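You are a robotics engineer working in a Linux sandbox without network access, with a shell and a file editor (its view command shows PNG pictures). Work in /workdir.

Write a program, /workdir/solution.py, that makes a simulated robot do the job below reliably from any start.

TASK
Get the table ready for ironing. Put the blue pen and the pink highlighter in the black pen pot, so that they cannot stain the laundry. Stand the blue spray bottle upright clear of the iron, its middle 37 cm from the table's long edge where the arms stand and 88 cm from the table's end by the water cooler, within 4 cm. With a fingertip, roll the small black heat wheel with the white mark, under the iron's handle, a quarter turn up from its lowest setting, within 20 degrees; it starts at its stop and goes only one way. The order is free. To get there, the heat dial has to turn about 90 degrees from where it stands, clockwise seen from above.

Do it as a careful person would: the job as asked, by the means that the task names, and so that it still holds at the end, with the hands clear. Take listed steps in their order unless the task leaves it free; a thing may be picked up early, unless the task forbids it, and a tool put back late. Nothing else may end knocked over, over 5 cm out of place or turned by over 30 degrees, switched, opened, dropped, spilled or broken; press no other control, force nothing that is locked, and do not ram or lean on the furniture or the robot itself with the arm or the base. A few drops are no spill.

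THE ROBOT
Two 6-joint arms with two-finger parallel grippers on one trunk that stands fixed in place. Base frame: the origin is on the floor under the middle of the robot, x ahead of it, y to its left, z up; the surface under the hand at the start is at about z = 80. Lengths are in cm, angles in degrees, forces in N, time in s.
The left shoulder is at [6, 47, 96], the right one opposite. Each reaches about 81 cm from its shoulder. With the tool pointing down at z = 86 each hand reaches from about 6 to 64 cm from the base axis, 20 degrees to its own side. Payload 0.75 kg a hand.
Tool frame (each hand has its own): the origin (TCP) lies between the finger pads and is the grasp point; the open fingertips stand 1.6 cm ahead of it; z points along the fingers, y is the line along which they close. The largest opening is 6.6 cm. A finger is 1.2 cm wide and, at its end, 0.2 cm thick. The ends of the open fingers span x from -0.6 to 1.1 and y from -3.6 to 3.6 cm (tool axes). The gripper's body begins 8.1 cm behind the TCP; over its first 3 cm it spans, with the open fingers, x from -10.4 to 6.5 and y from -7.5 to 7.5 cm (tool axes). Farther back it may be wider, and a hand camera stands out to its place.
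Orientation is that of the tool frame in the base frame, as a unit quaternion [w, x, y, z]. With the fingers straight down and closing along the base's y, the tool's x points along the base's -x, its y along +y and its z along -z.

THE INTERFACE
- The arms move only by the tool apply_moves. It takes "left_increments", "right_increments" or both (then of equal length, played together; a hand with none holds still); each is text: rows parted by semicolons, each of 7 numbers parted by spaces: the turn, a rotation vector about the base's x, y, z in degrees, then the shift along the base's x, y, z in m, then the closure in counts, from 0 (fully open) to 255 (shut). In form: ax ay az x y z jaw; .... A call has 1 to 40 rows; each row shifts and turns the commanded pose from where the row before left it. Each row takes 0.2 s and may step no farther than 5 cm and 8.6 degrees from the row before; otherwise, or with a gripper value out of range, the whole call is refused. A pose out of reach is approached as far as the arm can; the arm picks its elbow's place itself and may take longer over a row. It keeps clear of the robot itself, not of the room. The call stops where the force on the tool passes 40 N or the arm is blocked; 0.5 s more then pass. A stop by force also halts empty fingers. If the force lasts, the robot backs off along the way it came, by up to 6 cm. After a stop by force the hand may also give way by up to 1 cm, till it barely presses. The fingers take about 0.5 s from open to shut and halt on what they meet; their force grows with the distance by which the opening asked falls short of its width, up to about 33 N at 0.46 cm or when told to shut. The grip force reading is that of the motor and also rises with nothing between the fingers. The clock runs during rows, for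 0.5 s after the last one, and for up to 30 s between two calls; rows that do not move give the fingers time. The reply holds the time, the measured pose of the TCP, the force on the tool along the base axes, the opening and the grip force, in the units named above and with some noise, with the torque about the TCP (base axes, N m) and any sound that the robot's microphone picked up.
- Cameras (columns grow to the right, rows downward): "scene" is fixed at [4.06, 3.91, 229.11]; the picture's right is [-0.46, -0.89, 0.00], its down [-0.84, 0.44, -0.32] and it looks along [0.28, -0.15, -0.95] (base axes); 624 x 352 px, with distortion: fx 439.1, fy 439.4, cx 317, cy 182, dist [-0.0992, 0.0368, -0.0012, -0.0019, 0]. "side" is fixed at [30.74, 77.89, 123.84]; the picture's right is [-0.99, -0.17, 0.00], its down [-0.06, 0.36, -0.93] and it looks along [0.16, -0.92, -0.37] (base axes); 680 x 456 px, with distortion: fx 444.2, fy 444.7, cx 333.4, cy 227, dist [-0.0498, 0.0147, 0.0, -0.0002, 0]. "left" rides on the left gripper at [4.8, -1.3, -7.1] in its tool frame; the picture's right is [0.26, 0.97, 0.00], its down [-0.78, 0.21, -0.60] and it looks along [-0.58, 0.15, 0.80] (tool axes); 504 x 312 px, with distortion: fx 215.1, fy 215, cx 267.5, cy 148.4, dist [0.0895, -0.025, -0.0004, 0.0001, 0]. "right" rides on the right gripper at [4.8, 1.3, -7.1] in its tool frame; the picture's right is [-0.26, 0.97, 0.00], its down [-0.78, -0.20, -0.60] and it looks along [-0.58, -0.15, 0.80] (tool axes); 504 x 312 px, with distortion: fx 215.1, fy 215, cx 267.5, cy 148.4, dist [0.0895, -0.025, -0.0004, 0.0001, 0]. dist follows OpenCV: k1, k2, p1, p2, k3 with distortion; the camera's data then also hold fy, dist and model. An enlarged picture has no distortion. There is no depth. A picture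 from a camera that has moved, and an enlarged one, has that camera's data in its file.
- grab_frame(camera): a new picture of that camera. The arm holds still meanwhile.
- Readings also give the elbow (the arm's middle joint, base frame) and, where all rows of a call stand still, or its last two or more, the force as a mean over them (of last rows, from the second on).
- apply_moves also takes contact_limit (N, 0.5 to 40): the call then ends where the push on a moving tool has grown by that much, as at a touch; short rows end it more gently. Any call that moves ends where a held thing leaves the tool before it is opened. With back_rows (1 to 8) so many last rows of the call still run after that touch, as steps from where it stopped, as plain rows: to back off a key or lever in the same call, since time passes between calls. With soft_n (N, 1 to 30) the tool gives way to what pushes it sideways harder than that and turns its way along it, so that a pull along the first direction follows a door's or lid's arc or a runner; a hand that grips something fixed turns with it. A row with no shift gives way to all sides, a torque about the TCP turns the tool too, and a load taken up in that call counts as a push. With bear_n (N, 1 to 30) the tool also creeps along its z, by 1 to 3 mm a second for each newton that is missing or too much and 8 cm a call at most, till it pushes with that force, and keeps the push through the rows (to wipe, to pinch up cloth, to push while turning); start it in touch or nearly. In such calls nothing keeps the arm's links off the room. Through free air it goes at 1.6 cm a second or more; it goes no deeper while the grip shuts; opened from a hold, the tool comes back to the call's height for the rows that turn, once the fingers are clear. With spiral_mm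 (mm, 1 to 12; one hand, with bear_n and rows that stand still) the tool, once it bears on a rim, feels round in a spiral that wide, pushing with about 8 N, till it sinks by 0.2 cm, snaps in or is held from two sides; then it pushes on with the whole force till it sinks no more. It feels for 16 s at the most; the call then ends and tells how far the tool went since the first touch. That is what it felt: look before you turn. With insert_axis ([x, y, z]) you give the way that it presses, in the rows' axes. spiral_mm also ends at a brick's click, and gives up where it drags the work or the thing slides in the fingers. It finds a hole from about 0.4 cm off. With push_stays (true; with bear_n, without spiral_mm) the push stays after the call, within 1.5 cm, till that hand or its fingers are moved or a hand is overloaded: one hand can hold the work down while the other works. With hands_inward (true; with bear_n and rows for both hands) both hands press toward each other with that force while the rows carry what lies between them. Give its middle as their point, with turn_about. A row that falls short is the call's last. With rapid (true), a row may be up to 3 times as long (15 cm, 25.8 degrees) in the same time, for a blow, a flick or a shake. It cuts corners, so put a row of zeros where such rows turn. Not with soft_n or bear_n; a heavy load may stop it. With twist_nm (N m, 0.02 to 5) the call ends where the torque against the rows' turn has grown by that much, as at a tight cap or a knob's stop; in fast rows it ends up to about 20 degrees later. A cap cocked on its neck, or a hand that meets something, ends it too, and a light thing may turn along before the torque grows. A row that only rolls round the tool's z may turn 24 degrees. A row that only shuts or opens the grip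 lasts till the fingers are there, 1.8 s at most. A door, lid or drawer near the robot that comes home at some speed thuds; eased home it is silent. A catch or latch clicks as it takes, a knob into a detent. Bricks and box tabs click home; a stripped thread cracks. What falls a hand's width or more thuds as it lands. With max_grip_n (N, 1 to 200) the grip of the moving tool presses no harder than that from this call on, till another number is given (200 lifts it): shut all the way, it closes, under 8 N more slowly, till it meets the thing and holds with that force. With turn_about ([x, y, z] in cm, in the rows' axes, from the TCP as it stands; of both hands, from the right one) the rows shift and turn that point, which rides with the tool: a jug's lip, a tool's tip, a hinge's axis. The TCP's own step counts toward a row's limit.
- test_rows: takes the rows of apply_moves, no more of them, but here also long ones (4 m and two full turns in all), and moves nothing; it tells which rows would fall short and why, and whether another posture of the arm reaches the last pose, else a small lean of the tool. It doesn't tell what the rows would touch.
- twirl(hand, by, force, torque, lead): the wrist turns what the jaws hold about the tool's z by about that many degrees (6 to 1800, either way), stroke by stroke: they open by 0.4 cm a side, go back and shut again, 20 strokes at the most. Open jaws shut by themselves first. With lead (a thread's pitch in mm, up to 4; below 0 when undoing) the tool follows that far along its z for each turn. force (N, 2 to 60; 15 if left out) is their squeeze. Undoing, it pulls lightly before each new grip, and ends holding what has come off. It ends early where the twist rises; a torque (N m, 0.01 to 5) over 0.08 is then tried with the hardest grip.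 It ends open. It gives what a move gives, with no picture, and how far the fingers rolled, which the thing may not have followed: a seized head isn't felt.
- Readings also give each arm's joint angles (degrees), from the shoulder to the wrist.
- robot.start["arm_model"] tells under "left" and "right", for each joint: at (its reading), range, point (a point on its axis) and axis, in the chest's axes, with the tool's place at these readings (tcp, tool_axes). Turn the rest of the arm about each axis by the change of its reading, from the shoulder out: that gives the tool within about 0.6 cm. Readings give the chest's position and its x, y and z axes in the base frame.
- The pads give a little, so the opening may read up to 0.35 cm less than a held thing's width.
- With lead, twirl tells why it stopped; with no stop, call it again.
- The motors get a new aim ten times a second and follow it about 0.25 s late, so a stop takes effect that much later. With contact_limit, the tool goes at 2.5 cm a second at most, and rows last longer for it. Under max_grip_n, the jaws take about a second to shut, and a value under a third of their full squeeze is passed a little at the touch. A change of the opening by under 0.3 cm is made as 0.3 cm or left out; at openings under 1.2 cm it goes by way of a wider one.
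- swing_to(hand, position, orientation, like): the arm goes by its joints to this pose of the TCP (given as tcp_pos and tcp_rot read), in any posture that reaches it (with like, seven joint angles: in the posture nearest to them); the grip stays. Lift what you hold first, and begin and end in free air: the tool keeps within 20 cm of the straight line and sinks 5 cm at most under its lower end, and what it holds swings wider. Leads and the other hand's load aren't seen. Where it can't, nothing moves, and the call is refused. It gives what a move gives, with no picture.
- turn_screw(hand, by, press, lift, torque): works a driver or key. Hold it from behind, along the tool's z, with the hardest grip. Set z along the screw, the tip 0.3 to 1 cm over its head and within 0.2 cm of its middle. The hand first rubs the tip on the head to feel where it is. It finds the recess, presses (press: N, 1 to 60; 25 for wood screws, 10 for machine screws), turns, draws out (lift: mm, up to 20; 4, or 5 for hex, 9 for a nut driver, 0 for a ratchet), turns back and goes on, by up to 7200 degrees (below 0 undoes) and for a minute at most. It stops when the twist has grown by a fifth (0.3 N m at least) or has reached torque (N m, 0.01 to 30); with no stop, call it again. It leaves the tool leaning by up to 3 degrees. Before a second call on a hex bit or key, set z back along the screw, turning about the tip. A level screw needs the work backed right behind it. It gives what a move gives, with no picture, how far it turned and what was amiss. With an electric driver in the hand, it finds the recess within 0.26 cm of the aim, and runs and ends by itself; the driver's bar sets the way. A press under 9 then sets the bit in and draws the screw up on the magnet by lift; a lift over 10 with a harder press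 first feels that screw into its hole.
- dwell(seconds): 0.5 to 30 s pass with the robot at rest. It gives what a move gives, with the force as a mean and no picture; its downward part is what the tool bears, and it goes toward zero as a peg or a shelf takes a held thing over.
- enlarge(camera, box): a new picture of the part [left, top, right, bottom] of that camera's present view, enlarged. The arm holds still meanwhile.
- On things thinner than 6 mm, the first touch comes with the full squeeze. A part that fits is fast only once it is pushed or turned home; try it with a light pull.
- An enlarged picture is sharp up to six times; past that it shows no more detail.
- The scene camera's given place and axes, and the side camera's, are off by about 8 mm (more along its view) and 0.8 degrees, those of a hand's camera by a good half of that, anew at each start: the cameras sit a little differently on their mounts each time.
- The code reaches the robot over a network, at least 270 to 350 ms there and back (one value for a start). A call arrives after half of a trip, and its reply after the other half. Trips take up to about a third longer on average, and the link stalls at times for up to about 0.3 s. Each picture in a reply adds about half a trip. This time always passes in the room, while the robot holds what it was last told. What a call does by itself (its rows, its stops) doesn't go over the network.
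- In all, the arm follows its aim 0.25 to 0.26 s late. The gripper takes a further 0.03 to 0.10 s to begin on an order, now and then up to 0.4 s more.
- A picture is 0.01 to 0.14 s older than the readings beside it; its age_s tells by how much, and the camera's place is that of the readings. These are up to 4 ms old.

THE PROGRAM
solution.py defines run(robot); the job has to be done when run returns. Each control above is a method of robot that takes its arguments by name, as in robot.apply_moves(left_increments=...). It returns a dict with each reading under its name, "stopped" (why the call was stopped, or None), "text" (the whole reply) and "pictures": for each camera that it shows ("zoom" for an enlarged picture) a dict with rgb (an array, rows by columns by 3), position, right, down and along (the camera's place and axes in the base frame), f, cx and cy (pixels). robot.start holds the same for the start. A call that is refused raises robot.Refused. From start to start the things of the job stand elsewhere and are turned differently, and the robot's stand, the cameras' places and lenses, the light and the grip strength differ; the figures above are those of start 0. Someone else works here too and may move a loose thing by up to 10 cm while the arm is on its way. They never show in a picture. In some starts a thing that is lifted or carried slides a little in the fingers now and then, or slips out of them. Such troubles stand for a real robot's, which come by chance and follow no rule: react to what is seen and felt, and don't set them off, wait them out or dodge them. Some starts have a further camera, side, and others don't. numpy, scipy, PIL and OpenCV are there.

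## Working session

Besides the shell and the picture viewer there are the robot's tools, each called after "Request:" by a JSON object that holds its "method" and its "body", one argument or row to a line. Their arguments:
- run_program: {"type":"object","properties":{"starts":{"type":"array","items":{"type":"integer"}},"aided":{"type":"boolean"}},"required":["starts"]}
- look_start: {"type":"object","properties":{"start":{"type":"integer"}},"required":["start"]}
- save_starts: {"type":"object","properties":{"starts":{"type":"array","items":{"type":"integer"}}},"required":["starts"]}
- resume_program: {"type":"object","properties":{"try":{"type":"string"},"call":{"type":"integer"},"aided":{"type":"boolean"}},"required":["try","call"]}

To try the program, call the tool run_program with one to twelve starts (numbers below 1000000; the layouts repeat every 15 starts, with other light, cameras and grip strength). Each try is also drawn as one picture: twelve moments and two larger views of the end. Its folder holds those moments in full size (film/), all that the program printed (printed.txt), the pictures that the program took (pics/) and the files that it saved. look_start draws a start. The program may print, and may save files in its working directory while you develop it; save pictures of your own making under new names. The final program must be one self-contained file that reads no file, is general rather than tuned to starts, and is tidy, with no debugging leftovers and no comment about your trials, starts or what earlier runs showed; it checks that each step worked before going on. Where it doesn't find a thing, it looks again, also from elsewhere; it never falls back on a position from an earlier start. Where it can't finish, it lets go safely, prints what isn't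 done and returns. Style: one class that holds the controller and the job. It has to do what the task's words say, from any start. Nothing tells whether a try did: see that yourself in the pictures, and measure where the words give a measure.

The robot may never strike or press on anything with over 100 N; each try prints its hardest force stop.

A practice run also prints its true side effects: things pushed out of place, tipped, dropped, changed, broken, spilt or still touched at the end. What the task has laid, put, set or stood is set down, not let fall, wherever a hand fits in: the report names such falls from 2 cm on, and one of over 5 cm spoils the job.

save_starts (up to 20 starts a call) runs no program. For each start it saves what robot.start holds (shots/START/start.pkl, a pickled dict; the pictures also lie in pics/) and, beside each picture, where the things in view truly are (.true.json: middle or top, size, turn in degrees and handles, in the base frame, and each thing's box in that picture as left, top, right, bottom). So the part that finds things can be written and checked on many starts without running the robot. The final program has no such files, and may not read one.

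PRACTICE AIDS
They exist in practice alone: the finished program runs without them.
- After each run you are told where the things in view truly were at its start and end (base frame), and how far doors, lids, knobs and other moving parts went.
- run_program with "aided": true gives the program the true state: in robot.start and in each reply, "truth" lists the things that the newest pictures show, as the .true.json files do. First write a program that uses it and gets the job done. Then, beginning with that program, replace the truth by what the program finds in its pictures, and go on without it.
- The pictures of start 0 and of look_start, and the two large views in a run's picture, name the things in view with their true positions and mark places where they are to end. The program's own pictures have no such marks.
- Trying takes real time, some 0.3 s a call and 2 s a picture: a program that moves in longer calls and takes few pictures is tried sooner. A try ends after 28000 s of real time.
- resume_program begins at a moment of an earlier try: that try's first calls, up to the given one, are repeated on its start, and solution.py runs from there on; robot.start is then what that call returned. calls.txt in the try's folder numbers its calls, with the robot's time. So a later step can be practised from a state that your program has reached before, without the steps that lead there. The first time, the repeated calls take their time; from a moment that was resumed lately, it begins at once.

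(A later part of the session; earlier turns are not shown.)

```bash
cd /workdir && ls && ls parts dev && cat mk.sh && cat parts/30_cal*
```

```text
dev
mk.sh
parts
parts_021
parts_023
pics
runs
shots
solution.py
start0
summ.py
v
dev:
an.py
an2.py
an3.py
an4.py
ar.sh
b1.py
b2.py
base0.py
c1.py
c2.py
c3.py
c4.py
c5.py
c6.py
c7.py
c8.py
caltest.py
d1.py
d10.py
d11.py
d12.py
d2.py
d3.py
d4.py
d5.py
d6.py
d7.py
d8.py
d9.py
e1.py
e2.py
e3.py
e4.py
e5.py
e6.py
f1.py
f2.py
fitarm.py
full.py
lib.py
mos.py
mv.py
noise.py
p1.py
p2.py
p3.py
p4.py
rec.py
recal.py
show.sh
sub.py
t1.py
t10.py
t2.py
t3.py
t4.py
t5.py
t6.py
t7.py
t8.py
t9.py
tips.py
truepose.py
v1.py
v2.py
v3.py
v4.py

parts:
00_head.py
10_kin.py
15_move.py
20_pics.py
30_cal.py
35_survey.py
40_find.py
45_table.py
50_watch.py
55_plan.py
60_carry.py
65_wheel.py
70_main.py
99_run.py
#!/bin/bash
# mk.sh [experiment file]: builds solution.py; with a file, a development build
cd /workdir
if [ -z "$1" ]; then cat parts/*.py > solution.py; else cat parts/*.py dev/rec.py $1 > solution.py; fi
python -c "import ast;ast.parse(open('solution.py').read())" && wc -l solution.py

    # ------------------------------------------------------------ calibration

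    def texture(self, pictures, points):
        """The table top's faint pattern at grid points, where it is seen, and where it is bare."""
        colours, seen = self.sample(pictures, points)
        weight = seen.astype(np.float32)
        grey = np.log(colours.mean(axis=2) + 0.06) * weight
        fine, coarse = (cv2.GaussianBlur(grey, (0, 0), s) / (cv2.GaussianBlur(weight, (0, 0), s) + 1e-6) for s in (1.2, 4))
        kinds = tints(colours)
        bare = ndimage.binary_closing(kinds["grey"] + kinds["pad"] > 0.5, iterations=2)
        return np.tanh((fine - coarse) / 0.012) * weight, seen, bare

    def match(self, view, overview, search, bareness):
        """Patches of the table top that a hand camera and the scene camera both show.

        Gives the rays of both cameras, and weights that count a patch on a straight
        edge only across it.
        """
        step, half = 0.25, 12
        reach = int(search / step)
        foot = view["pose"][:3, 3]
        points = self.grid(foot - 50, foot + 50, step)
        own, seen, _ = self.texture([view], points)
        whole, known, bare = self.texture(overview, points)
        seen &= np.linalg.norm(points - foot, axis=2) < 1.9 * (foot[2] - TABLE_Z)
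        here, there, weights = [], [], []
        for i, j in itertools.product(range(half + reach, len(points) - half - reach, 10), repeat=2):
            patch = np.s_[i - half:i + half + 1, j - half:j + half + 1]
            if not (seen[patch].all() and known[patch].all()) or bare[patch].mean() < bareness:
                continue
            window = whole[i - half - reach:i + half + reach + 1, j - half - reach:j + half + reach + 1]
            score = cv2.matchTemplate(window, own[patch], cv2.TM_CCOEFF_NORMED)
            a, b = np.unravel_index(score.argmax(), score.shape)
            if score[a, b] < 0.45 or not (0 < a < 2 * reach and 0 < b < 2 * reach):
                continue
            top = score[a - 1:a + 2, b - 1:b + 2]
            slope = np.array([top[2, 1] - top[0, 1], top[1, 2] - top[1, 0]]) / 2
            cross = (top[2, 2] + top[0, 0] - top[0, 2] - top[2, 0]) / 4
            curve = -np.array([[top[:, 1] @ [1, -2, 1], cross], [cross, top[1] @ [1, -2, 1]]])
            values, vectors = np.linalg.eigh(curve)
            offset = np.array([a, b]) - reach + np.clip(np.linalg.solve(curve + 0.003 * np.eye(2), slope), -1, 1)
            here.append(points[i, j])
            there.append(points[i, j] + np.r_[offset * step, 0])
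            weights.append(np.clip(values[:, None] / 0.06 - 0.1, 0, 1) * vectors.T)
        return (apply(np.linalg.inv(view["pose"]), np.reshape(here, (-1, 3))),
                apply(np.linalg.inv(overview[0]["pose"]), np.reshape(there, (-1, 3))),
                np.reshape(weights, (-1, 2, 2)))

    def tip_pixels(self, hand, camera_error, corners=TIP_CORNERS):
        """Where a hand's camera shows points that are given in its tool's frame."""
        mount = self.mounts[hand]
        error = pose(turn(camera_error[hand][:3]), camera_error[hand][3:])
        return self.project(dict(mount, pose=mount["pose"] @ error), corners)

    def find_fingertips(self, hand, views):
        """The pixels of the open fingers' corners; the fingers stay dark in all views."""
        brightest = np.max([view["rgb"].max(axis=2) for view in views], axis=0)
        labels, _ = ndimage.label(ndimage.binary_opening(brightest < 90, iterations=2))
        fingers = (labels > 0) & (np.bincount(labels.ravel())[labels] > 2000)
        self.finger_mask[hand] = ndimage.binary_dilation(fingers, iterations=4)
        fine = cv2.resize(np.where(self.finger_mask[hand], brightest, 255), None, fx=4, fy=4)
        dark = (np.argwhere(fine < 90)[:, ::-1] + 0.5) / 4 - 0.5
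        guesses = self.tip_pixels(hand, self.camera_error)
        beyond = self.tip_pixels(hand, self.camera_error, TIP_CORNERS * [2.5, 0.85, 1])
        nearest = np.linalg.norm(dark[:, None] - guesses, axis=2).argmin(axis=1)
        return np.array([max(dark[nearest == side], key=(beyond - guesses)[side].dot) for side in (0, 1)])

    def calibrate(self, overview, views):
        """Fit the joints' and cameras' errors so that all pictures agree on the table top."""
        tips = {hand: self.find_fingertips(hand, views[hand]) for hand in HANDS}
        hand_views = [dict(view, clear=~self.finger_mask[hand]) for hand in HANDS for view in views[hand]]
        spread = np.r_[np.tile([0.9, 0.7, 0.9, 2.5, 1.5, 2.5], 2), np.tile([0.4, 0.4, 0.4, 0.5, 0.5, 0.5], 2),
                       0.6, 0.6, 0.6, 0.6, 0.6, 1.0]

        def unpack(values):
            parts = values.reshape(5, 6)
            return dict(zip(HANDS + ("scene",), parts[2:])), dict(zip(HANDS, parts[:2]))

        def misses(values):
            errors = unpack(values)
            scene = self.camera_pose(overview[0], *errors)
            return np.concatenate([
                np.einsum("nij,nj->ni", weights, (self.meet(self.camera_pose(view, *errors), own) - self.meet(scene, theirs))[:, :2])
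                for view, (own, theirs, weights) in zip(hand_views, matches)])

        def costs(values):
            tip_misses = [self.tip_pixels(hand, unpack(values)[0]) - tips[hand] for hand in HANDS]
            return np.r_[(trust * misses(values)).ravel(), np.ravel(tip_misses), values / spread]

        values = np.zeros(30)
        for search, bareness, tolerances in MATCHING:
            matches = [self.match(view, overview, search, bareness) for view in hand_views]
            for tolerance in np.repeat(tolerances, 3):
                trust = 1 / (1 + (misses(values) ** 2).sum(axis=1, keepdims=True) / tolerance**2) / (3 * tolerance)
                values = least_squares(costs, values, max_nfev=2).x
            self.camera_error, self.joint_error = unpack(values)
            for picture in overview + hand_views:
                picture["pose"] = self.camera_pose(picture, self.camera_error, self.joint_error)
        return np.median(np.linalg.norm(misses(values), axis=1))
```

```bash
cd /workdir && cat parts/00_head* parts/10_kin* parts/15_move* parts/20_pics*
```

```text
"""Get the table ready for ironing.

Lengths are in cm and angles in degrees, in the robot's base frame. A pose is a
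4 x 4 matrix. The readings and the cameras' given places are a few degrees off,
so the program first calibrates them against each other; all poses after that
are the corrected ones.
"""
import itertools
from collections import Counter

import cv2
import numpy as np
from scipy import ndimage
from scipy.optimize import least_squares
from scipy.spatial import ConvexHull
from scipy.spatial.transform import Rotation

HANDS = ("left", "right")
JOINTS = [0, 1, 3, 4, 5, 6]  # the third of the seven readings is no joint
INWARD = {"left": -1.0, "right": 1.0}  # sign of a heading toward the other arm
UP = np.array([0.0, 0.0, 1.0])
STILL = (np.zeros(3), np.zeros(3))  # a step that neither turns nor shifts
STRAIGHT_ELBOW = 55.0
TABLE_Z = 80.0

BOTTLE_FROM_EDGE, BOTTLE_FROM_END, BOTTLE_WITHIN = 37.0, 88.0, 2.8
WHEEL_TURN, WHEEL_WITHIN = 90.0, 14.0
WHEEL_PITCH, SHORTEST_STROKE, LONGEST_STROKE = 32.0, 8.0, 46.0
PENS = ("highlighter", "pen")
THINGS = ("pot", "bottle", "iron", *PENS)
TRIES = 7
DETOUR_COST = 3.0
CARRY_HEIGHT = 4.5
LONGEST_SLIDE = 3.3  # a load that bears higher than this stands on something
LANE = 2.5  # how far from the pot's middle the second pen reaches, to pass the first
ENTRY_LANE = 1.35  # how far from the pot's middle the second pen's axis passes the rim
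SURE = 0.38  # the score from which a match is believed
SHADOW = 0.44  # an arm's shadow may score nearly this much as the pot
GLIMPSE = 0.14  # the score that confirms a thing where it is expected
ROOMY = 6.0  # a gap that is as good as any wider one

FULL_OPENING = 6.6
TIP_Z = 1.6  # the fingertips, ahead of the TCP
TIP_CORNERS = np.array([[0.85, -3.3, TIP_Z], [0.85, 3.3, TIP_Z]])  # of the open fingers, on the camera's side
HIGH_CORNER = np.array([0.85, 0.0, TIP_Z])  # of the shut fingers, on the camera's side
LOW_CORNER = np.array([-0.35, 0.0, TIP_Z])  # of the shut fingers, on the other side

WORK_AREA = (np.array([16.0, -52.0]), np.array([84.0, 56.0]))

# Postures: radius from the shoulder, heading, height, pitch and roll.
PARKED = (27, -35, 112, 90, 0)
SURVEY = [(36, 30, 110, 90, 0), (48, 40, 106, 85, 75), (62, 25, 107, 35, 160), (40, 35, 106, 80, -80),
          (56, 40, 107, 45, -160), (64, 20, 107, 40, -160)]
SEARCH = [(46, 40, 112, 85, 0), (56, 30, 112, 65, 160), (50, 65, 112, 70, 160)]
END_VIEWS = [(52, -55, 106, 75, 0), (60, -55, 104, 25, -160), (58, -70, 108, 60, 0)]

# Rounds of the calibration: how far a patch is sought, how bare it has to be, and the misses that still count.
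MATCHING = [(9.0, 0, (4.0, 2.0, 1.0)), (5.0, 0, (2.0, 1.0, 0.5)), (2.5, 0, (0.5, 0.3)), (1.25, 0.9, (0.3, 0.15))]


def pose(rotation, position):
    matrix = np.eye(4)
    matrix[:3, :3], matrix[:3, 3] = rotation, position
    return matrix


def turn(vector):
    """The rotation matrix of a rotation vector in degrees."""
    return cv2.Rodrigues(np.radians(np.asarray(vector, float)))[0]


def apply(matrix, points):
    return np.asarray(points) @ matrix[:3, :3].T + matrix[:3, 3]


def shifted(matrix, shift):
    return pose(matrix[:3, :3], matrix[:3, 3] + shift)


def spin_between(start, end):
    """The rotation vector that turns one pose's axes into another's."""
    return Rotation.from_matrix(end[:3, :3] @ start[:3, :3].T).as_rotvec(degrees=True)


def between(start, end, share):
    return pose(turn(share * spin_between(start, end)) @ start[:3, :3], (start + share * (end - start))[:3, 3])


def unit(vector):
    return vector / np.linalg.norm(vector, axis=-1, keepdims=True)


def level(heading):
    """The horizontal unit vector with this heading."""
    return np.array([np.cos(np.radians(heading)), np.sin(np.radians(heading)), 0.0])


def heading_of(vector):
    return np.degrees(np.arctan2(vector[1], vector[0]))


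def wrap(angle):
    return (angle + 180.0) % 360.0 - 180.0


def aim(heading, pitch, roll=0.0):
    """A tool orientation; with no roll its camera is below or behind the fingers."""
    return turn([0, 0, heading]) @ turn([0, 90.0 + pitch, 0]) @ turn([0, 0, roll])


def box(x, y, z):
    """The corners of a box with these ranges."""
    return np.array(list(itertools.product(x, y, z)), float)


def drum(*rings):
    """Points round an upright axis, on rings given as (radius, height)."""
    return np.array([radius * level(heading) + height * UP for radius, height in rings for heading in range(0, 360, 15)])


def rod(start, end, radius, height):
    """Points round the ends of a cylinder that lies along x."""
    return drum((radius, start), (radius, end))[:, ::-1] + height * UP


def skin(solids):
    """Points spread all over convex solids."""
    points = np.vstack([np.linspace(solid[:, None], solid, 7).reshape(-1, 3) for solid in solids])
    return points[np.unique(np.round(points / 0.7), axis=0, return_index=True)[1]]


def gripper(opening):
    """The gripper's convex parts in its tool frame: fingers, rail, plate, camera, weight and motor."""
    inner = opening / 2
    finger = np.vstack([box((-0.35, 0.85), (inner, inner + 0.3), (TIP_Z,)),
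                        box((-2.45, 2.95), (inner, inner + 2.5), (-8.1, -4.5))])
    return [finger, finger * [1, -1, 1], box((-2, 2), (-7.5, 7.5), (-10.5, -8.1)),
            box((-3.1, 3.1), (-5.2, 5.2), (-10.5, -8.1)), box((3, 6.7), (-2.6, 2.6), (-10, -6.8)),
            box((-10.4, -5), (-2.3, 2.3), (-13, -9.3)), box((-5, 3), (-3, 3), (-24, -10.5))]


def tints(colours):
    """How surely, from 0 to 1, each balanced colour is of each kind."""
    r, g, b = np.moveaxis(np.log(colours + 0.03), -1, 0)
    red, blue, light = r - g, b - g, (r + g + b) / 3

    def surely(*margins):
        return np.clip(0.5 + np.min(margins, axis=0) / 0.1, 0, 1).astype(np.float32)

    pink = surely(red - 0.16, 0.9 - red, blue + 0.02, light + 0.9)
    ink = surely(blue - 0.39, 0.05 - red, b + 0.8)
    mesh = surely((-light - 0.28) / 2, 0.2 + red - blue, 0.3 - red, blue + 0.3)
    return {
        "pink": pink,
        "ink": ink,
        "aqua": surely(-red - 0.14, blue - 0.04, 0.5 - blue, blue - red + b / 2 - 0.22),
        "black": surely((-light - 0.5) / 9, red + 0.13, 0.3 - red, 0.35 - blue, blue + 0.3),
        "mesh or pen": np.max([mesh, pink, ink], axis=0),
        "slate": surely(-light - 0.12, light + 1.6, red + 0.09, 0.2 - red, blue + 0.2),
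        "white": surely(b - 0.13, 0.16 - abs(red)),
        "yellow": surely(-blue - 0.5, light + 0.6),
        "wood": surely(red - 0.14, -blue - 0.08),
        "grey": surely(0.09 - abs(red), 0.08 - abs(blue), light + 0.45, 0.18 - light),
        "pad": surely(-red - 0.13, 0.42 - blue, -b - 0.15),
    }


# Each thing's convex parts by colour, with their weights in a match. A thing's frame stands on
# the table; x points to the pen's tip, the highlighter's white end, the nozzle or the iron's tip.
POT_RADIUS, POT_HEIGHT, POT_FLOOR = 4.0, 9.8, 0.5
WHEEL_HEIGHT, WHEEL_RADIUS, MARK_RADIUS = 6.5, 2.0, 1.15
HEAD_HEIGHT = 17.1
HALF_LENGTH = {"pen": 7.1, "highlighter": 6.1}
GRIP_AT = {"pen": 4.6, "highlighter": 4.4}  # from the middle
THICKNESS = {"pen": 1.0, "highlighter": 1.7, "bottle": 1.8}  # where the fingers hold it
IRON_SOLE = np.array([[x, side * y, z] for x, y in ((8.1, 0), (4, 3), (-2, 5.1), (-10.8, 5))
                      for side in (-1, 1) for z in (4.0, 5.2)])
POT_RIM = [box((3.7, 4.0), (-0.5, 0.5), (POT_HEIGHT - 0.3, POT_HEIGHT)) @ turn(heading * UP) for heading in range(0, 360, 15)]
SHAPES = {
    "pen": [("ink", 0.75, [rod(-6.6, 2.0, 0.5, 0.5)]), ("black", 0.25, [rod(2.0, 5.7, 0.5, 0.5)])],
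    "highlighter": [("pink", 0.9, [rod(-6.1, 5.1, 0.85, 0.85)]), ("white", 0.1, [rod(5.1, 6.1, 0.75, 0.85)])],
    "pot": [("mesh or pen", 0.65, [drum((3.9, 0), (POT_RADIUS, POT_HEIGHT))]), ("black", 0.35, POT_RIM)],
    "bottle": [("aqua", 0.5, [drum((3.7, 1), (3.7, 4), (2.7, 7)), drum((2.7, 7), (3.5, 10), (3.1, 11.8), (1.6, 13.4))]),
               ("black", 0.5, [box((-2.6, 3.3), (-0.9, 0.9), (16.3, 17.9)), rod(3.3, 4.6, 0.65, 17.2),
                               drum((1.5, 13.4), (1.5, 15))])],
    "iron": [("slate", 0.8, [IRON_SOLE, box((-12.8, -8.8), (-3.1, 3.1), (5, 8.3)), rod(-8, 5.2, 1.6, 13.2)]),
             ("yellow", 0.2, [rod(-16.5, -13.5, 0.65, 6)])],
}


def solids_of(name):
    return [solid for _, _, solids in SHAPES[name] for solid in solids]


def in_pot(place):
    """Only in the pot does a thing stand tilted."""
    return place[2, 2] < 0.9


def other_hand(hand):
    return HANDS[1 - HANDS.index(hand)]


def cost_of(option):
    return option[0]


class Setback(Exception):
    """A step did not work out."""


class IroningJob:
    """Controls both arms and does the job."""

    def __init__(self, robot):
        self.robot = robot
        self.readings = robot.start
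        self.arms = {hand: self.arm_at_zero(hand) for hand in HANDS}
        self.joint_error = {hand: np.zeros(6) for hand in HANDS}
        self.camera_error = {camera: np.zeros(6) for camera in HANDS + ("scene",)}
        self.opening = {hand: FULL_OPENING for hand in HANDS}
        self.finger_mask = {}
        self.reference = None
        self.edge = self.goal = None
        self.places, self.obstacles = {}, {}
        self.put_in_pot, self.potted = set(), set()  # the pens that were let go in the pot, and those now seen there
        self.held = {}
        self.first_mark = self.mark = None
        self.press = 1.8  # how far the fingertip is aimed into the wheel's rim
        self.mounts = {hand: self.picture(hand, robot.start) for hand in HANDS}
        for hand, mount in self.mounts.items():
            mount["pose"] = np.linalg.inv(self.read_tool(hand)) @ mount["given"]

    # ------------------------------------------------------------- kinematics

    def arm_at_zero(self, hand):
        """The arm's model, in the base frame and with all joints at zero."""
        start = self.robot.start
        model = start["arm_model"][hand]
        chest = pose(np.array(start["chest axes"]).T, start["chest position"])
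        axes = unit(np.array(model["axis"])[JOINTS])
        points = np.array(model["point"])[JOINTS]
        links = [chest @ link for link in self.chain(axes, points, -np.array(model["at"])[JOINTS])]
        return {
            "axes": np.array([link[:3, :3] @ axis for link, axis in zip(links, axes)]),
            "points": np.array([apply(link, point) for link, point in zip(links, points)]),
            "tool": links[-1] @ pose(Rotation.from_matrix(np.array(model["tool_axes"]).T).as_matrix(), model["tcp"]),
            "range": np.array(model["range"])[JOINTS],
        }

    @staticmethod
    def chain(axes, points, angles):
        """How each link moves when the joints turn by these angles."""
        links, link = [], np.eye(4)
        for axis, point, angle in zip(axes, points, angles):
            rotation = turn(axis * angle)
            link = link @ pose(rotation, point - rotation @ point)
            links.append(link)
        return links

    def forward(self, hand, angles):
        arm = self.arms[hand]
        return self.chain(arm["axes"], arm["points"], angles)[-1] @ arm["tool"]

    def inverse(self, hand, target, near=0.0, spare=4.0):
        """Joint angles for a tool pose, with the forearm's roll not far from near, or None."""
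        arm = self.arms[hand]
        shoulder, elbow, wrist = arm["points"][[1, 2, 4]]
        reach = apply(target @ np.linalg.inv(arm["tool"]), wrist) - shoulder
        upper, lower = np.linalg.norm(elbow - shoulder), np.linalg.norm(wrist - elbow)
        cosine = (reach @ reach - upper**2 - lower**2) / (2 * upper * lower)
        if abs(cosine) > 1:
            return None
        bend = np.arccos(cosine)
        lean = np.arctan2(np.hypot(*reach[:2]), reach[2]) - np.arctan2(lower * np.sin(bend), upper + lower * cosine)
        crank = np.arctan2(*(elbow - shoulder)[[0, 2]])
        heading, lift, fold = heading_of(reach), np.degrees(lean - crank), np.degrees(bend + crank)
        rest = (turn([0, 0, heading]) @ turn([0, lift + fold, 0])).T @ target[:3, :3] @ arm["tool"][:3, :3].T
        signs = np.sign(arm["axes"].sum(axis=1))
        roll = near * signs[3]
        if np.hypot(*rest[:2, 2]) > 0.02:
            upright = heading_of(rest[:, 2])
            roll = upright if abs(upright - roll) < 120 else wrap(upright + 180)
        rest = turn([0, 0, -roll]) @ rest
        pitch = np.degrees(np.arctan2(rest[0, 2], rest[2, 2]))
        spin = heading_of((turn([0, -pitch, 0]) @ rest)[:, 0])
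        angles = np.array([heading, lift, fold, roll, pitch, spin]) * signs
        low, high = arm["range"].T
        return angles if np.all((angles > low + spare) & (angles < high - spare)) else None

    def shoulder(self, hand):
        return self.arms[hand]["points"][1]

    def read_angles(self, hand):
        return np.array(self.readings[hand + "_joint angles"])[JOINTS]

    def correction(self, hand, angles, error):
        """What carries a pose that is read at these joint angles to the real one."""
        return self.forward(hand, angles + error) @ np.linalg.inv(self.forward(hand, angles))

    def read_tool(self, hand):
        rotation = Rotation.from_quat(self.readings[hand + "_tcp_rot"], scalar_first=True)
        return pose(rotation.as_matrix(), self.readings[hand + "_tcp_pos"])

    def tool(self, hand):
        """The tool's present pose."""
        return self.correction(hand, self.read_angles(hand), self.joint_error[hand]) @ self.read_tool(hand)

    def posture(self, hand, radius, heading, height, pitch, roll=0.0):
        """A tool pose in the arm's own plane; heading and roll count inward."""
        heading *= INWARD[hand]
        position = self.shoulder(hand) * [1, 1, 0] + radius * level(heading) + height * UP
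        return pose(aim(heading, pitch, roll * INWARD[hand]), position)

    # ----------------------------------------------------------------- motion

    def send(self, hand, steps, **options):
        """Play steps (turn, shift) as rows.

        The friction of a nearly straight arm reads as a large force, so a stop
        there only ends the move; the callers see how far it got.
        """
        counts = round(255 * (1 - self.opening[hand] / FULL_OPENING))
        rows = [" ".join(f"{value:.5f}" for value in np.r_[spin, shift / 100]) + f" {counts}" for spin, shift in steps]
        for first in range(0, len(rows), 40):
            increments = {hand + "_increments": ";".join(rows[first:first + 40])}
            self.readings = self.robot.apply_moves(**increments, **options)
            if hand in self.held and self.width(hand) < THICKNESS[self.held[hand][0]] / 3:
                raise Setback(f"the {self.held.pop(hand)[0]} slipped out of the fingers")
            if self.readings["stopped"] and self.read_angles(hand)[2] > STRAIGHT_ELBOW:
                raise Setback(f"the {hand} arm was {self.readings['stopped']}")
            if self.readings["stopped"]:
                return

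    @staticmethod
    def steps(start, end, stride):
        """A straight way between two poses, in equal steps."""
        spin, shift = spin_between(start, end), end[:3, 3] - start[:3, 3]
        count = int(max(np.linalg.norm(shift) / stride, np.linalg.norm(spin) / min(8.0, 3 * stride))) + 1
        return [(spin / count, shift / count)] * count

    def miss(self, hand, target):
        """How far the tool is from a pose, with 15 degrees counted as 1 cm."""
        tool = self.tool(hand)
        return np.linalg.norm((target - tool)[:3, 3]) + np.linalg.norm(spin_between(tool, target)) / 15

    def move(self, hand, target, within, stride=2.0):
        """Move the tool straight to a pose in free air, and take up the soft joints' lag."""
        for _ in range(6):
            if self.miss(hand, target) < within:
                return
            self.send(hand, self.steps(self.tool(hand), target, stride))
        if self.miss(hand, target) > within + 1:
            raise Setback(f"the {hand} hand does not get to its place")

    def push(self, hand, shift):
        """Shift the tool's aim slowly, whether or not the tool can follow."""
        self.send(hand, self.steps(np.eye(4), pose(np.eye(3), shift), 0.4))

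    def creep(self, hand, target):
        """Move straight to a pose in short legs, so that the joints' slack cannot lead the tool astray."""
        start = self.tool(hand)
        for share in np.linspace(0, 1, len(self.steps(start, target, 0.8)) + 1)[1:]:
            self.send(hand, self.steps(self.tool(hand), between(start, target, share), 1.0))

    def lower(self, hand, target, firmest=7):
        """Let the hand sink toward a pose, till it bears lightly; gives how far above the pose that is."""
        rest = (target - self.tool(hand))[:3, 3]
        for call, force in enumerate([4] + [firmest] * 5):
            height, axis = -rest[2], unit(np.r_[rest[:2], -4.0])
            self.send(hand, [STILL] * int(3 * np.clip(height, 0.7, 4.5) + 7), bear_n=force, insert_axis=axis.tolist())
            rest = (target - self.tool(hand))[:3, 3]
            if -rest[2] < 0.3 or (call and height + rest[2] < 0.3):
                break
        return -rest[2]

    def swing(self, hand, angles):
        """Let the arm go by its joints to these readings."""
        tool = self.forward(hand, angles)
        orientation = Rotation.from_matrix(tool[:3, :3]).as_quat(scalar_first=True)
        self.readings = self.robot.swing_to(hand=hand, position=tool[:3, 3].tolist(), orientation=orientation.tolist(),
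                                            like=np.insert(angles, 2, 0.0).tolist())

    def follow(self, hand, path, stride):
        """Move the tool along closely spaced poses."""
        steps, last = [], path[0]
        for here, ahead in zip(path[1:], path[2:] + [None]):
            if ahead is None or len(self.steps(last, ahead, stride)) > 1:
                steps, last = steps + self.steps(last, here, stride), here
        self.send(hand, steps)

    def travel(self, hand, target):
        """Go to a pose by the joints, with the shoulder raised as far as the things on the way ask."""
        error, bulk, end = self.joint_error[hand], self.bulk(hand), self.inverse(hand, target)
        if end is None:
            raise Setback(f"the {hand} hand cannot reach its place")

        def route(first, second):
            start = self.read_angles(hand) + error
            stops = [start, start - first * np.eye(6)[1], end - second * np.eye(6)[1], end]
            legs = [np.linspace(a, b, int(np.abs(b - a).max() / 3) + 2)[1:] for a, b in zip(stops, stops[1:])]
            return np.vstack([start] + legs)

        def risk(way):
            poses = [self.forward(hand, angles) for angles in way]
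            heights = [apply(tool, bulk)[:, 2].min() - TABLE_Z for tool in poses]
            return np.exp(-np.minimum(self.gaps(poses, bulk), heights)).sum() + 0.005 * len(way)

        for _ in range(4):
            way = min((route(*lifts) for lifts in itertools.product((0, 8, 16, 26), repeat=2)), key=risk) - error
            if abs(way[0, 4]) < 8:  # rows cannot steer a straight wrist
                self.swing(hand, next((angles for angles in way if abs(angles[4]) > 20), way[-1]))
            else:
                self.follow(hand, [self.forward(hand, angles) for angles in way], 3.0 if hand in self.held else 4.0)
            if self.miss(hand, target) < 5:
                return
        raise Setback(f"the {hand} hand does not get to its place")

    def grip(self, hand, opening):
        """Set the fingers' opening; gives the width that they reach."""
        self.opening[hand] = opening
        self.send(hand, [STILL] * 7, max_grip_n=30)
        return self.width(hand)

    def width(self, hand):
        return self.readings[hand + "_gripper_width"]

    def park(self, hand):
        parked = self.posture(hand, *PARKED)
        if np.abs(self.read_angles(hand) - self.inverse(hand, parked)).max() > 8:
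            self.travel(hand, parked)

    # --------------------------------------------------------------- pictures

    def picture(self, camera, reply):
        """A reply's picture with its lens, its given pose and the arm's readings."""
        given = reply["pictures"].get("zoom") or reply["pictures"][camera]
        axes = np.stack([given["right"], given["down"], given["along"]], axis=1)
        picture = {
            "camera": camera,
            "rgb": np.asarray(given["rgb"]),
            "lens": np.array([[given["f"], 0, given["cx"]], [0, given.get("fy", given["f"]), given["cy"]], [0, 0, 1.0]]),
            "dist": np.asarray(given.get("dist", np.zeros(5)), float),
            "given": pose(Rotation.from_matrix(axes).as_matrix(), given["position"]),
        }
        if camera in HANDS:
            picture["angles"] = self.read_angles(camera)
        picture["pose"] = self.camera_pose(picture, self.camera_error, self.joint_error)
        if camera == "scene":
            picture["clear"] = ~self.arms_mask(picture)
        elif camera in self.finger_mask and self.opening[camera] == FULL_OPENING:
            picture["clear"] = ~self.finger_mask[camera]
        picture["gain"] = np.ones(3)
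        if self.reference:
            picture["gain"] = self.gain(picture)
        return picture

    def arms_mask(self, picture):
        """The pixels of a scene picture that the arms and their loads may cover."""
        mask = np.zeros(picture["rgb"].shape[:2], np.uint8)
        joint = drum((4.5, -4), (4.5, 4))
        for hand in HANDS:
            tool, elbow = self.tool(hand), joint + self.readings[hand + "_elbow"]
            solids = [apply(tool, solid) for solid in gripper(self.width(hand)) + self.load(hand)]
            solids += [np.vstack([elbow, joint + end]) for end in (self.shoulder(hand), apply(tool, -20 * UP))]
            for solid in solids:
                cv2.fillConvexPoly(mask, cv2.convexHull(self.project(picture, solid).astype(np.int32)), 1)
        return ndimage.binary_dilation(mask, iterations=int(picture["lens"][0, 0] / 250) + 1)

    def gain(self, picture):
        """The factors that give a picture the reference's colours, with the table's grey at 1."""
        points = self.grid(*WORK_AREA, 0.7)
        (own, seen), (wanted, known) = self.sample([picture], points), self.sample([self.reference], points)
        both = seen & known
        if both.sum() < 200:
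            return np.full(3, 1 / np.percentile(picture["rgb"], 75))
        both &= own.sum(axis=2) >= np.percentile(own.sum(axis=2)[both], 60)
        return np.median(wanted[both] / (own[both] + 1), axis=0)

    def camera_pose(self, picture, camera_error, joint_error):
        camera = picture["camera"]
        mounted = picture["given"] @ pose(turn(camera_error[camera][:3]), camera_error[camera][3:])
        if camera in HANDS:
            return self.correction(camera, picture["angles"], joint_error[camera]) @ mounted
        return mounted

    def look(self, camera):
        return self.picture(camera, self.robot.grab_frame(camera=camera))

    def zoom(self, camera, centre, times):
        """An enlarged picture round a pixel of the camera's plain picture."""
        size = np.array(self.robot.start["pictures"][camera]["rgb"].shape[1::-1])
        half = size / (2 * times)
        centre = np.clip(centre, half, size - half)
        box = [int(round(edge)) for edge in np.r_[centre - half, centre + half]]
        return self.picture(camera, self.robot.enlarge(camera=camera, box=box))

    @staticmethod
    def project(picture, points):
        """The pixels that show these points; far outside for points out of view."""
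        local = apply(np.linalg.inv(picture["pose"]), points)
        flat = local[..., :2] / np.maximum(local[..., 2:], 1e-3)
        x, y = flat[..., 0], flat[..., 1]
        k1, k2, p1, p2, _ = picture["dist"]
        r2 = np.minimum(x * x + y * y, 2.5)
        gain = 1 + k1 * r2 + k2 * r2 * r2
        bent = np.stack([x * gain + 2 * p1 * x * y + p2 * (r2 + 2 * x * x),
                         y * gain + p1 * (r2 + 2 * y * y) + 2 * p2 * x * y], axis=-1)
        return np.clip(bent * np.diag(picture["lens"])[:2] + picture["lens"][:2, 2], -1e4, 1e4)

    @staticmethod
    def rays(picture, pixels):
        """The directions, in the camera's axes, in which these pixels look."""
        flat = cv2.undistortPoints(np.asarray(pixels, float).reshape(-1, 1, 2), picture["lens"], picture["dist"])
        return np.c_[flat[:, 0], np.ones(len(flat))]

    @staticmethod
    def meet(camera_pose, rays, height=TABLE_Z):
        """Where rays of a camera meet a horizontal plane."""
        rays = rays @ camera_pose[:3, :3].T
        return camera_pose[:3, 3] + rays * (height - camera_pose[2, 3]) / rays[..., 2:]

    @staticmethod
    def grid(low, high, step, height=TABLE_Z):
        """Points on a horizontal plane: rows run along x and columns along y."""
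        x, y = np.meshgrid(np.arange(low[0], high[0], step), np.arange(low[1], high[1], step), indexing="ij")
        return np.stack([x, y, np.full_like(x, height)], axis=-1)

    def sample(self, pictures, points):
        """The colours seen at a 2-D array of points, and where any picture shows them.

        Later pictures go before earlier ones.
        """
        colours = np.zeros(points.shape, np.float32)
        seen = np.zeros(points.shape[:2], bool)
        for picture in pictures:
            pixels = self.project(picture, points).astype(np.float32)
            clear = picture.get("clear", np.ones(picture["rgb"].shape[:2], bool))
            shown = cv2.remap(clear.astype(np.float32), pixels, None, cv2.INTER_LINEAR) > 0.99
            colours[shown] = cv2.remap(picture["rgb"].astype(np.float32), pixels, None, cv2.INTER_LINEAR)[shown]
            colours[shown] *= picture["gain"]
            seen |= shown
        return colours, seen
```

```bash
cd /workdir && cat parts/35_survey* parts/40_find* parts/45_table* parts/50_watch*
```

```text
    def overview(self):
        """Enlarged scene pictures that together show the part of the table within reach."""
        plain = self.look("scene")
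        size = np.array(plain["rgb"].shape[1::-1])
        pixels = self.project(plain, self.grid(*WORK_AREA, 2.0)).reshape(-1, 2)
        pixels = pixels[np.all((pixels > 0) & (pixels < size), axis=1)]
        tile = 0.93 * size / 3
        corner = pixels.min(axis=0)
        cells, counts = np.unique((pixels - corner) // tile, axis=0, return_counts=True)
        return [plain] + [self.zoom("scene", corner + (cell + 0.5) * tile, 3) for cell in cells[counts > 25]]

    def set_reference(self, picture):
        """Take the commonest light colour before the robot as the table's grey."""
        colours, seen = self.sample([picture], self.grid((28, -40), (50, 40), 1.0))
        self.reference = dict(picture, gain=picture["gain"] / np.median(colours[seen], axis=0))

    def survey(self):
        """Look at the table with all cameras and calibrate them."""
        for hand in HANDS:
            self.park(hand)
        self.set_reference(self.look("scene"))
        overview = self.overview()
        views = {hand: [] for hand in HANDS}
        for hand in HANDS:
            for posture in SURVEY:
                self.travel(hand, self.posture(hand, *posture))
                views[hand].append(self.look(hand))
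            self.park(hand)
        self.calibrate(overview, views)
        self.reference["pose"] = overview[0]["pose"]
        return overview, views

    # --------------------------------------------------------- finding things

    @staticmethod
    def outline(eye, solids, place, step, half):
        """The shadow that convex solids throw from the eye on the table, round their place."""
        shadow = np.zeros((2 * half + 1, 2 * half + 1), np.uint8)
        for solid in solids:
            rays = apply(place, solid) - eye
            cast = eye + rays * (TABLE_Z - eye[2]) / np.minimum(rays[:, 2:], -1.0)
            pixels = ((cast - place[:3, 3])[:, 1::-1] / step + half) * 16
            cv2.fillConvexPoly(shadow, cv2.convexHull(pixels.round().astype(np.int32)), 1, shift=4)
        return shadow.astype(np.float32)

    def kinds_at(self, name, pictures, points):
        """The tints at these points, and where they are seen; for the pot, the holes of its mesh are closed first."""
        if name == "pot":
            pictures = [dict(picture, rgb=cv2.morphologyEx(picture["rgb"], cv2.MORPH_OPEN, None)) for picture in pictures]
        colours, seen = self.sample(pictures, points)
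        return tints(colours), seen

    def fit_shape(self, name, pictures, centre, headings, reach, step):
        """Slide a thing's outline over the pictures; gives the best score, up to 1, and place."""
        eye = pictures[-1]["pose"][:3, 3]
        corners = np.vstack(solids_of(name))
        growth = (eye[2] - TABLE_Z) / (eye[2] - TABLE_Z - corners[:, 2].max())
        size = np.linalg.norm(corners[:, :2], axis=1).max() * growth + np.linalg.norm((centre - eye)[:2]) * (growth - 1)
        half, slide = int((size + 1.5) / step), int(reach / step)
        span = (half + slide) * step
        kinds, seen = self.kinds_at(name, pictures, self.grid(centre - span, centre + span + step / 2, step))
        margin = cv2.getStructuringElement(cv2.MORPH_ELLIPSE, (2 * round(0.8 / step) + 1,) * 2)
        best = (-1.0, None)
        for heading in headings:
            place, score, hidden = pose(turn(heading * UP), centre), 0.0, 0.0
            for kind, weight, solids in reversed(SHAPES[name]):
                inside = self.outline(eye, solids, place, step, half)
                around = (cv2.dilate(inside, margin) - inside) * (1 - hidden)
                inside, hidden = inside * (1 - hidden), np.maximum(hidden, inside)
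                template = inside / (inside.sum() + 1) - around / (around.sum() + 1)
                score = score + weight * cv2.matchTemplate((kinds[kind] - 0.5) * seen, template, cv2.TM_CCORR)
            cell = np.unravel_index(score.argmax(), score.shape)
            if score[cell] > best[0]:
                best = (score[cell], shifted(place, np.r_[(np.array(cell) - slide) * step, 0]))
        return best

    def find(self, name, pictures, area=WORK_AREA):
        """The score and place of the best match for a thing within an area."""
        eye = pictures[-1]["pose"][:3, 3]
        kind, _, solids = SHAPES[name][0]
        points = self.grid(*area, 0.3, TABLE_Z + np.vstack(solids)[:, 2].mean())
        kinds, seen = self.kinds_at(name, pictures, points)
        shown = kinds[kind] * seen
        blur = 3.0 + np.ptp(np.vstack(solids)[:, 1])
        blobs = ndimage.gaussian_filter(shown, blur) - ndimage.gaussian_filter(shown, 2 * blur)
        peaks = (blobs == ndimage.maximum_filter(blobs, 15)) & (blobs > 0.02)
        spots = points[peaks][np.argsort(-blobs[peaks])[:6]]
        headings = [0] if name == "pot" else range(0, 360, 9)
        fits = [self.fit_shape(name, pictures, np.r_[spot[:2], TABLE_Z], headings, 6.0, 0.25) for spot in spots]
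        if not fits:
            return 0.0, None
        _, place = max(fits, key=lambda fit: fit[0])
        headings = [0] if name == "pot" else heading_of(place[:3, 0]) + np.r_[-6:7:1.5, 174:187:1.5]
        return self.fit_shape(name, pictures, place[:3, 3], headings, 1.6, 0.1)

    def find_long_edge(self, pictures):
        """A frame on the table's near edge, with x across the table and y along it, or None."""
        points = self.grid((10, -50), (42, 50), 0.1, 0.0)[:, ::10]
        best = (0.0, None)
        for heading in np.arange(-6, 6.1, 0.25):
            frame = pose(turn(heading * UP), TABLE_Z * UP)
            colours, seen = self.sample(pictures, apply(frame, points))
            light = ndimage.gaussian_filter1d(np.log(colours.mean(axis=2) + 0.03), 1.0, axis=0)
            both = seen[4:] & seen[:-4]
            share = (np.tanh(np.abs(light[4:] - light[:-4]) / 0.1) * both).sum(axis=1) / (both.sum(axis=1) + 5)
            lines = np.flatnonzero((share > 0.4) & (share == ndimage.maximum_filter1d(share, 15)))
            if len(lines) and share[lines[-1]] + 0.2 * points[lines[-1], 0, 0] > best[0]:
                across = points[lines[-1] + 2, 0, 0]
                best = (share[lines[-1]] + 0.2 * points[lines[-1], 0, 0], frame @ pose(np.eye(3), [across, 0, 0]))
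        return best[1]

    def find_end(self, picture, edge):
        """How far along its edge the table ends at the cooler's wooden stand, or None."""
        points = self.grid((20, 70), (42, 150), 0.2, 0.0)
        colours, seen = self.sample([picture], apply(edge, points))
        wood = ndimage.binary_opening((tints(colours)["wood"] > 0.5) & seen, np.ones((3, 8)))
        first = wood.argmax(axis=1)
        ends = [points[row, column, 1] for row, column in enumerate(first) if column > 10 and seen[row, column - 10:column].all()]
        return np.median(ends) if len(ends) > 20 else None

    def find_mark(self, picture, centre, heading):
        """The wheel's middle and its mark's heading, given rough values of both, or None."""
        points = self.grid(centre - 4.5, centre + 4.5, 0.04, centre[2])
        colours, seen = self.sample([picture], points)
        light = np.log(colours.mean(axis=2) + 0.05) * seen
        ridge = cv2.morphologyEx(light, cv2.MORPH_TOPHAT, cv2.getStructuringElement(cv2.MORPH_ELLIPSE, (19, 19)))
        labels, count = ndimage.label((ridge > 0.45) & (ridge > 0.62 * ndimage.maximum_filter(ridge, 25)) & seen)
        best = (0.0, None)
        for label in range(1, count + 1):
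            spots = points[labels == label]
            if len(spots) < 60:
                continue
            spreads, axes = np.linalg.eigh(np.cov(spots[:, :2].T))
            width, length = np.sqrt(12 * spreads)
            for found in heading_of(axes[:, 1]), heading_of(-axes[:, 1]):
                middle = spots.mean(axis=0) - MARK_RADIUS * level(found)
                off = np.linalg.norm(middle - centre)
                score = ridge[labels == label].mean() / (2 + off + abs(wrap(found - heading)) / 60)
                if 0.9 < length < 1.8 and width < 0.5 and off < 2.5 and score > best[0]:
                    best = (score, (middle, found))
        return best[1]

    def find_in_pot(self, name, pictures):
        """The length of a pen that shows in the pot, and its place as it leans from the floor to the rim."""
        pot, radius = self.places["pot"][:3, 3], THICKNESS[name] / 2
        inner = POT_RADIUS - 0.3 - radius
        kind, _, (solid,) = SHAPES[name][0]
        axis = np.linspace([solid[:, 0].min(), 0, radius], [solid[:, 0].max(), 0, radius], 40)
        places, doubts = [], []
        for heading, skew, side in itertools.product(range(0, 360, 8), range(-40, 41, 10), (0, 180)):
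            foot = (POT_FLOOR + radius / 2) * UP - inner * level(heading + skew)
            slope = unit(POT_HEIGHT * UP + inner * level(heading - skew) - foot)
            rotation = aim(heading, -90 - np.degrees(np.arcsin(slope[2]))) @ turn(side * UP)
            places.append(pose(rotation, pot + foot + HALF_LENGTH[name] * slope - radius * rotation[:, 2]))
            doubts.append(abs(skew) / 100)
        points = np.array([apply(place, axis) for place in places])
        kinds, seen = self.kinds_at(name, pictures, points)
        shown = kinds[kind] * seen
        lengths = np.linalg.norm(np.cross(points[:, -1] - points[:, 0], unit(pictures[-1]["pose"][:3, 3] - pot)), axis=1)
        best = np.argmax((shown - 0.25 * seen).mean(axis=1) * lengths - doubts)
        return shown[best].mean() * lengths[best], places[best]

    # ---------------------------------------------------- keeping track of things

    def set_place(self, name, place):
        """Note where a thing is; all that lies under its parts counts as taken."""
        self.places[name], self.obstacles[name] = place, []
        if in_pot(place):
            self.put_in_pot.add(name)
        for solid in solids_of(name):
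            corners = apply(place, solid)
            corners = np.vstack([corners, corners * [1, 1, 0]])
            faces = np.unique(ConvexHull(corners).equations.round(3), axis=0)
            self.obstacles[name].append((corners.min(axis=0) - ROOMY, corners.max(axis=0) + ROOMY, faces))

    def forget(self, name):
        self.places.pop(name, None)
        self.potted.discard(name)

    def glance(self, point):
        """The scene camera's pictures of the whole table and of what lies round a point."""
        plain = self.look("scene")
        return [plain, self.zoom("scene", self.project(plain, point), 3)]

    def crosses_pot(self, name, place):
        """Whether a pen that lay at this place would pass through the pot."""
        if name not in PENS or "pot" not in self.places:
            return False
        along, across, _ = apply(np.linalg.inv(place), self.places["pot"][:3, 3])
        return np.hypot(max(abs(along) - HALF_LENGTH[name], 0), across) < POT_RADIUS - 0.5

    def spot(self, name, pictures):
        """Look for a thing on the table, and for a pen also in the pot.

        A pen in the pot and one that lies behind it can look alike, so it counts where it was last put.
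        """
        self.forget(name)
        score, place = self.find(name, pictures)
        lies = score > SURE and not self.crosses_pot(name, place)
        credible = name in self.put_in_pot or (name in PENS and pictures[-1]["camera"] in HANDS and not lies)
        if credible and "pot" in self.places:
            length, leaning = self.find_in_pot(name, pictures)
            if length > (HALF_LENGTH[name] * score if lies else 1.0):
                self.potted.add(name)
                place = leaning
        if lies or name in self.potted:
            self.set_place(name, place)

    def disturbed(self, point, target):
        """Whether the scene camera, past a working arm, shows a thing moved or the target's place empty."""
        pictures = self.glance(point)
        for name in set(self.places) - self.potted:
            place = self.places[name]
            centre, heading = place[:3, 3], heading_of(place[:3, 0])
            here, _ = self.fit_shape(name, pictures, centre, [heading - 4, heading, heading + 4], 1.3, 0.15)
            score, found = self.find(name, pictures, (centre - 18, centre + 18))
            if (score > max(SHADOW if name == "pot" else SURE, here + 0.12)
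                    and 1.5 < np.linalg.norm(found[:3, 3] - centre) < 13 and not self.crosses_pot(name, found)):
                self.set_place(name, found)
                return True
            _, shown = self.sample(pictures, apply(place, skin(solids_of(name)))[None])
            if name == target and shown.mean() > 0.75 and here < GLIMPSE:
                return True
        return False

    def observe(self):
        """Find all things with the arms out of the way; the hands look for those that are hidden."""
        wanted = [name for name in THINGS if name not in [held for held, _ in self.held.values()]]
        if "bottle" not in wanted:  # parking would tilt it
            return
        for hand in HANDS:
            self.park(hand)
        overview = self.overview()
        for name in wanted:
            self.spot(name, overview)
        for hand in HANDS:
            for posture in SEARCH:
                missing = [name for name in wanted if name not in self.places]
                if missing and hand not in self.held:
                    self.opening[hand] = FULL_OPENING
                    self.travel(hand, self.posture(hand, *posture))
                    view = [self.look(hand)]
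                    for name in missing:
                        self.spot(name, view)
            self.park(hand)

    def find_goal(self):
        """Measure the bottle's goal from the table's long edge and from its end."""
        self.edge = self.find_long_edge(self.overview())
        if self.edge is None:
            raise Setback("the table's long edge is not found")
        for posture in END_VIEWS:
            self.travel("left", self.posture("left", *posture))
            end = self.find_end(self.look("left"), self.edge)
            if end is not None:
                self.goal = apply(self.edge, [BOTTLE_FROM_EDGE, end - BOTTLE_FROM_END, 0])
                return
        raise Setback("the table's end is not found")
```

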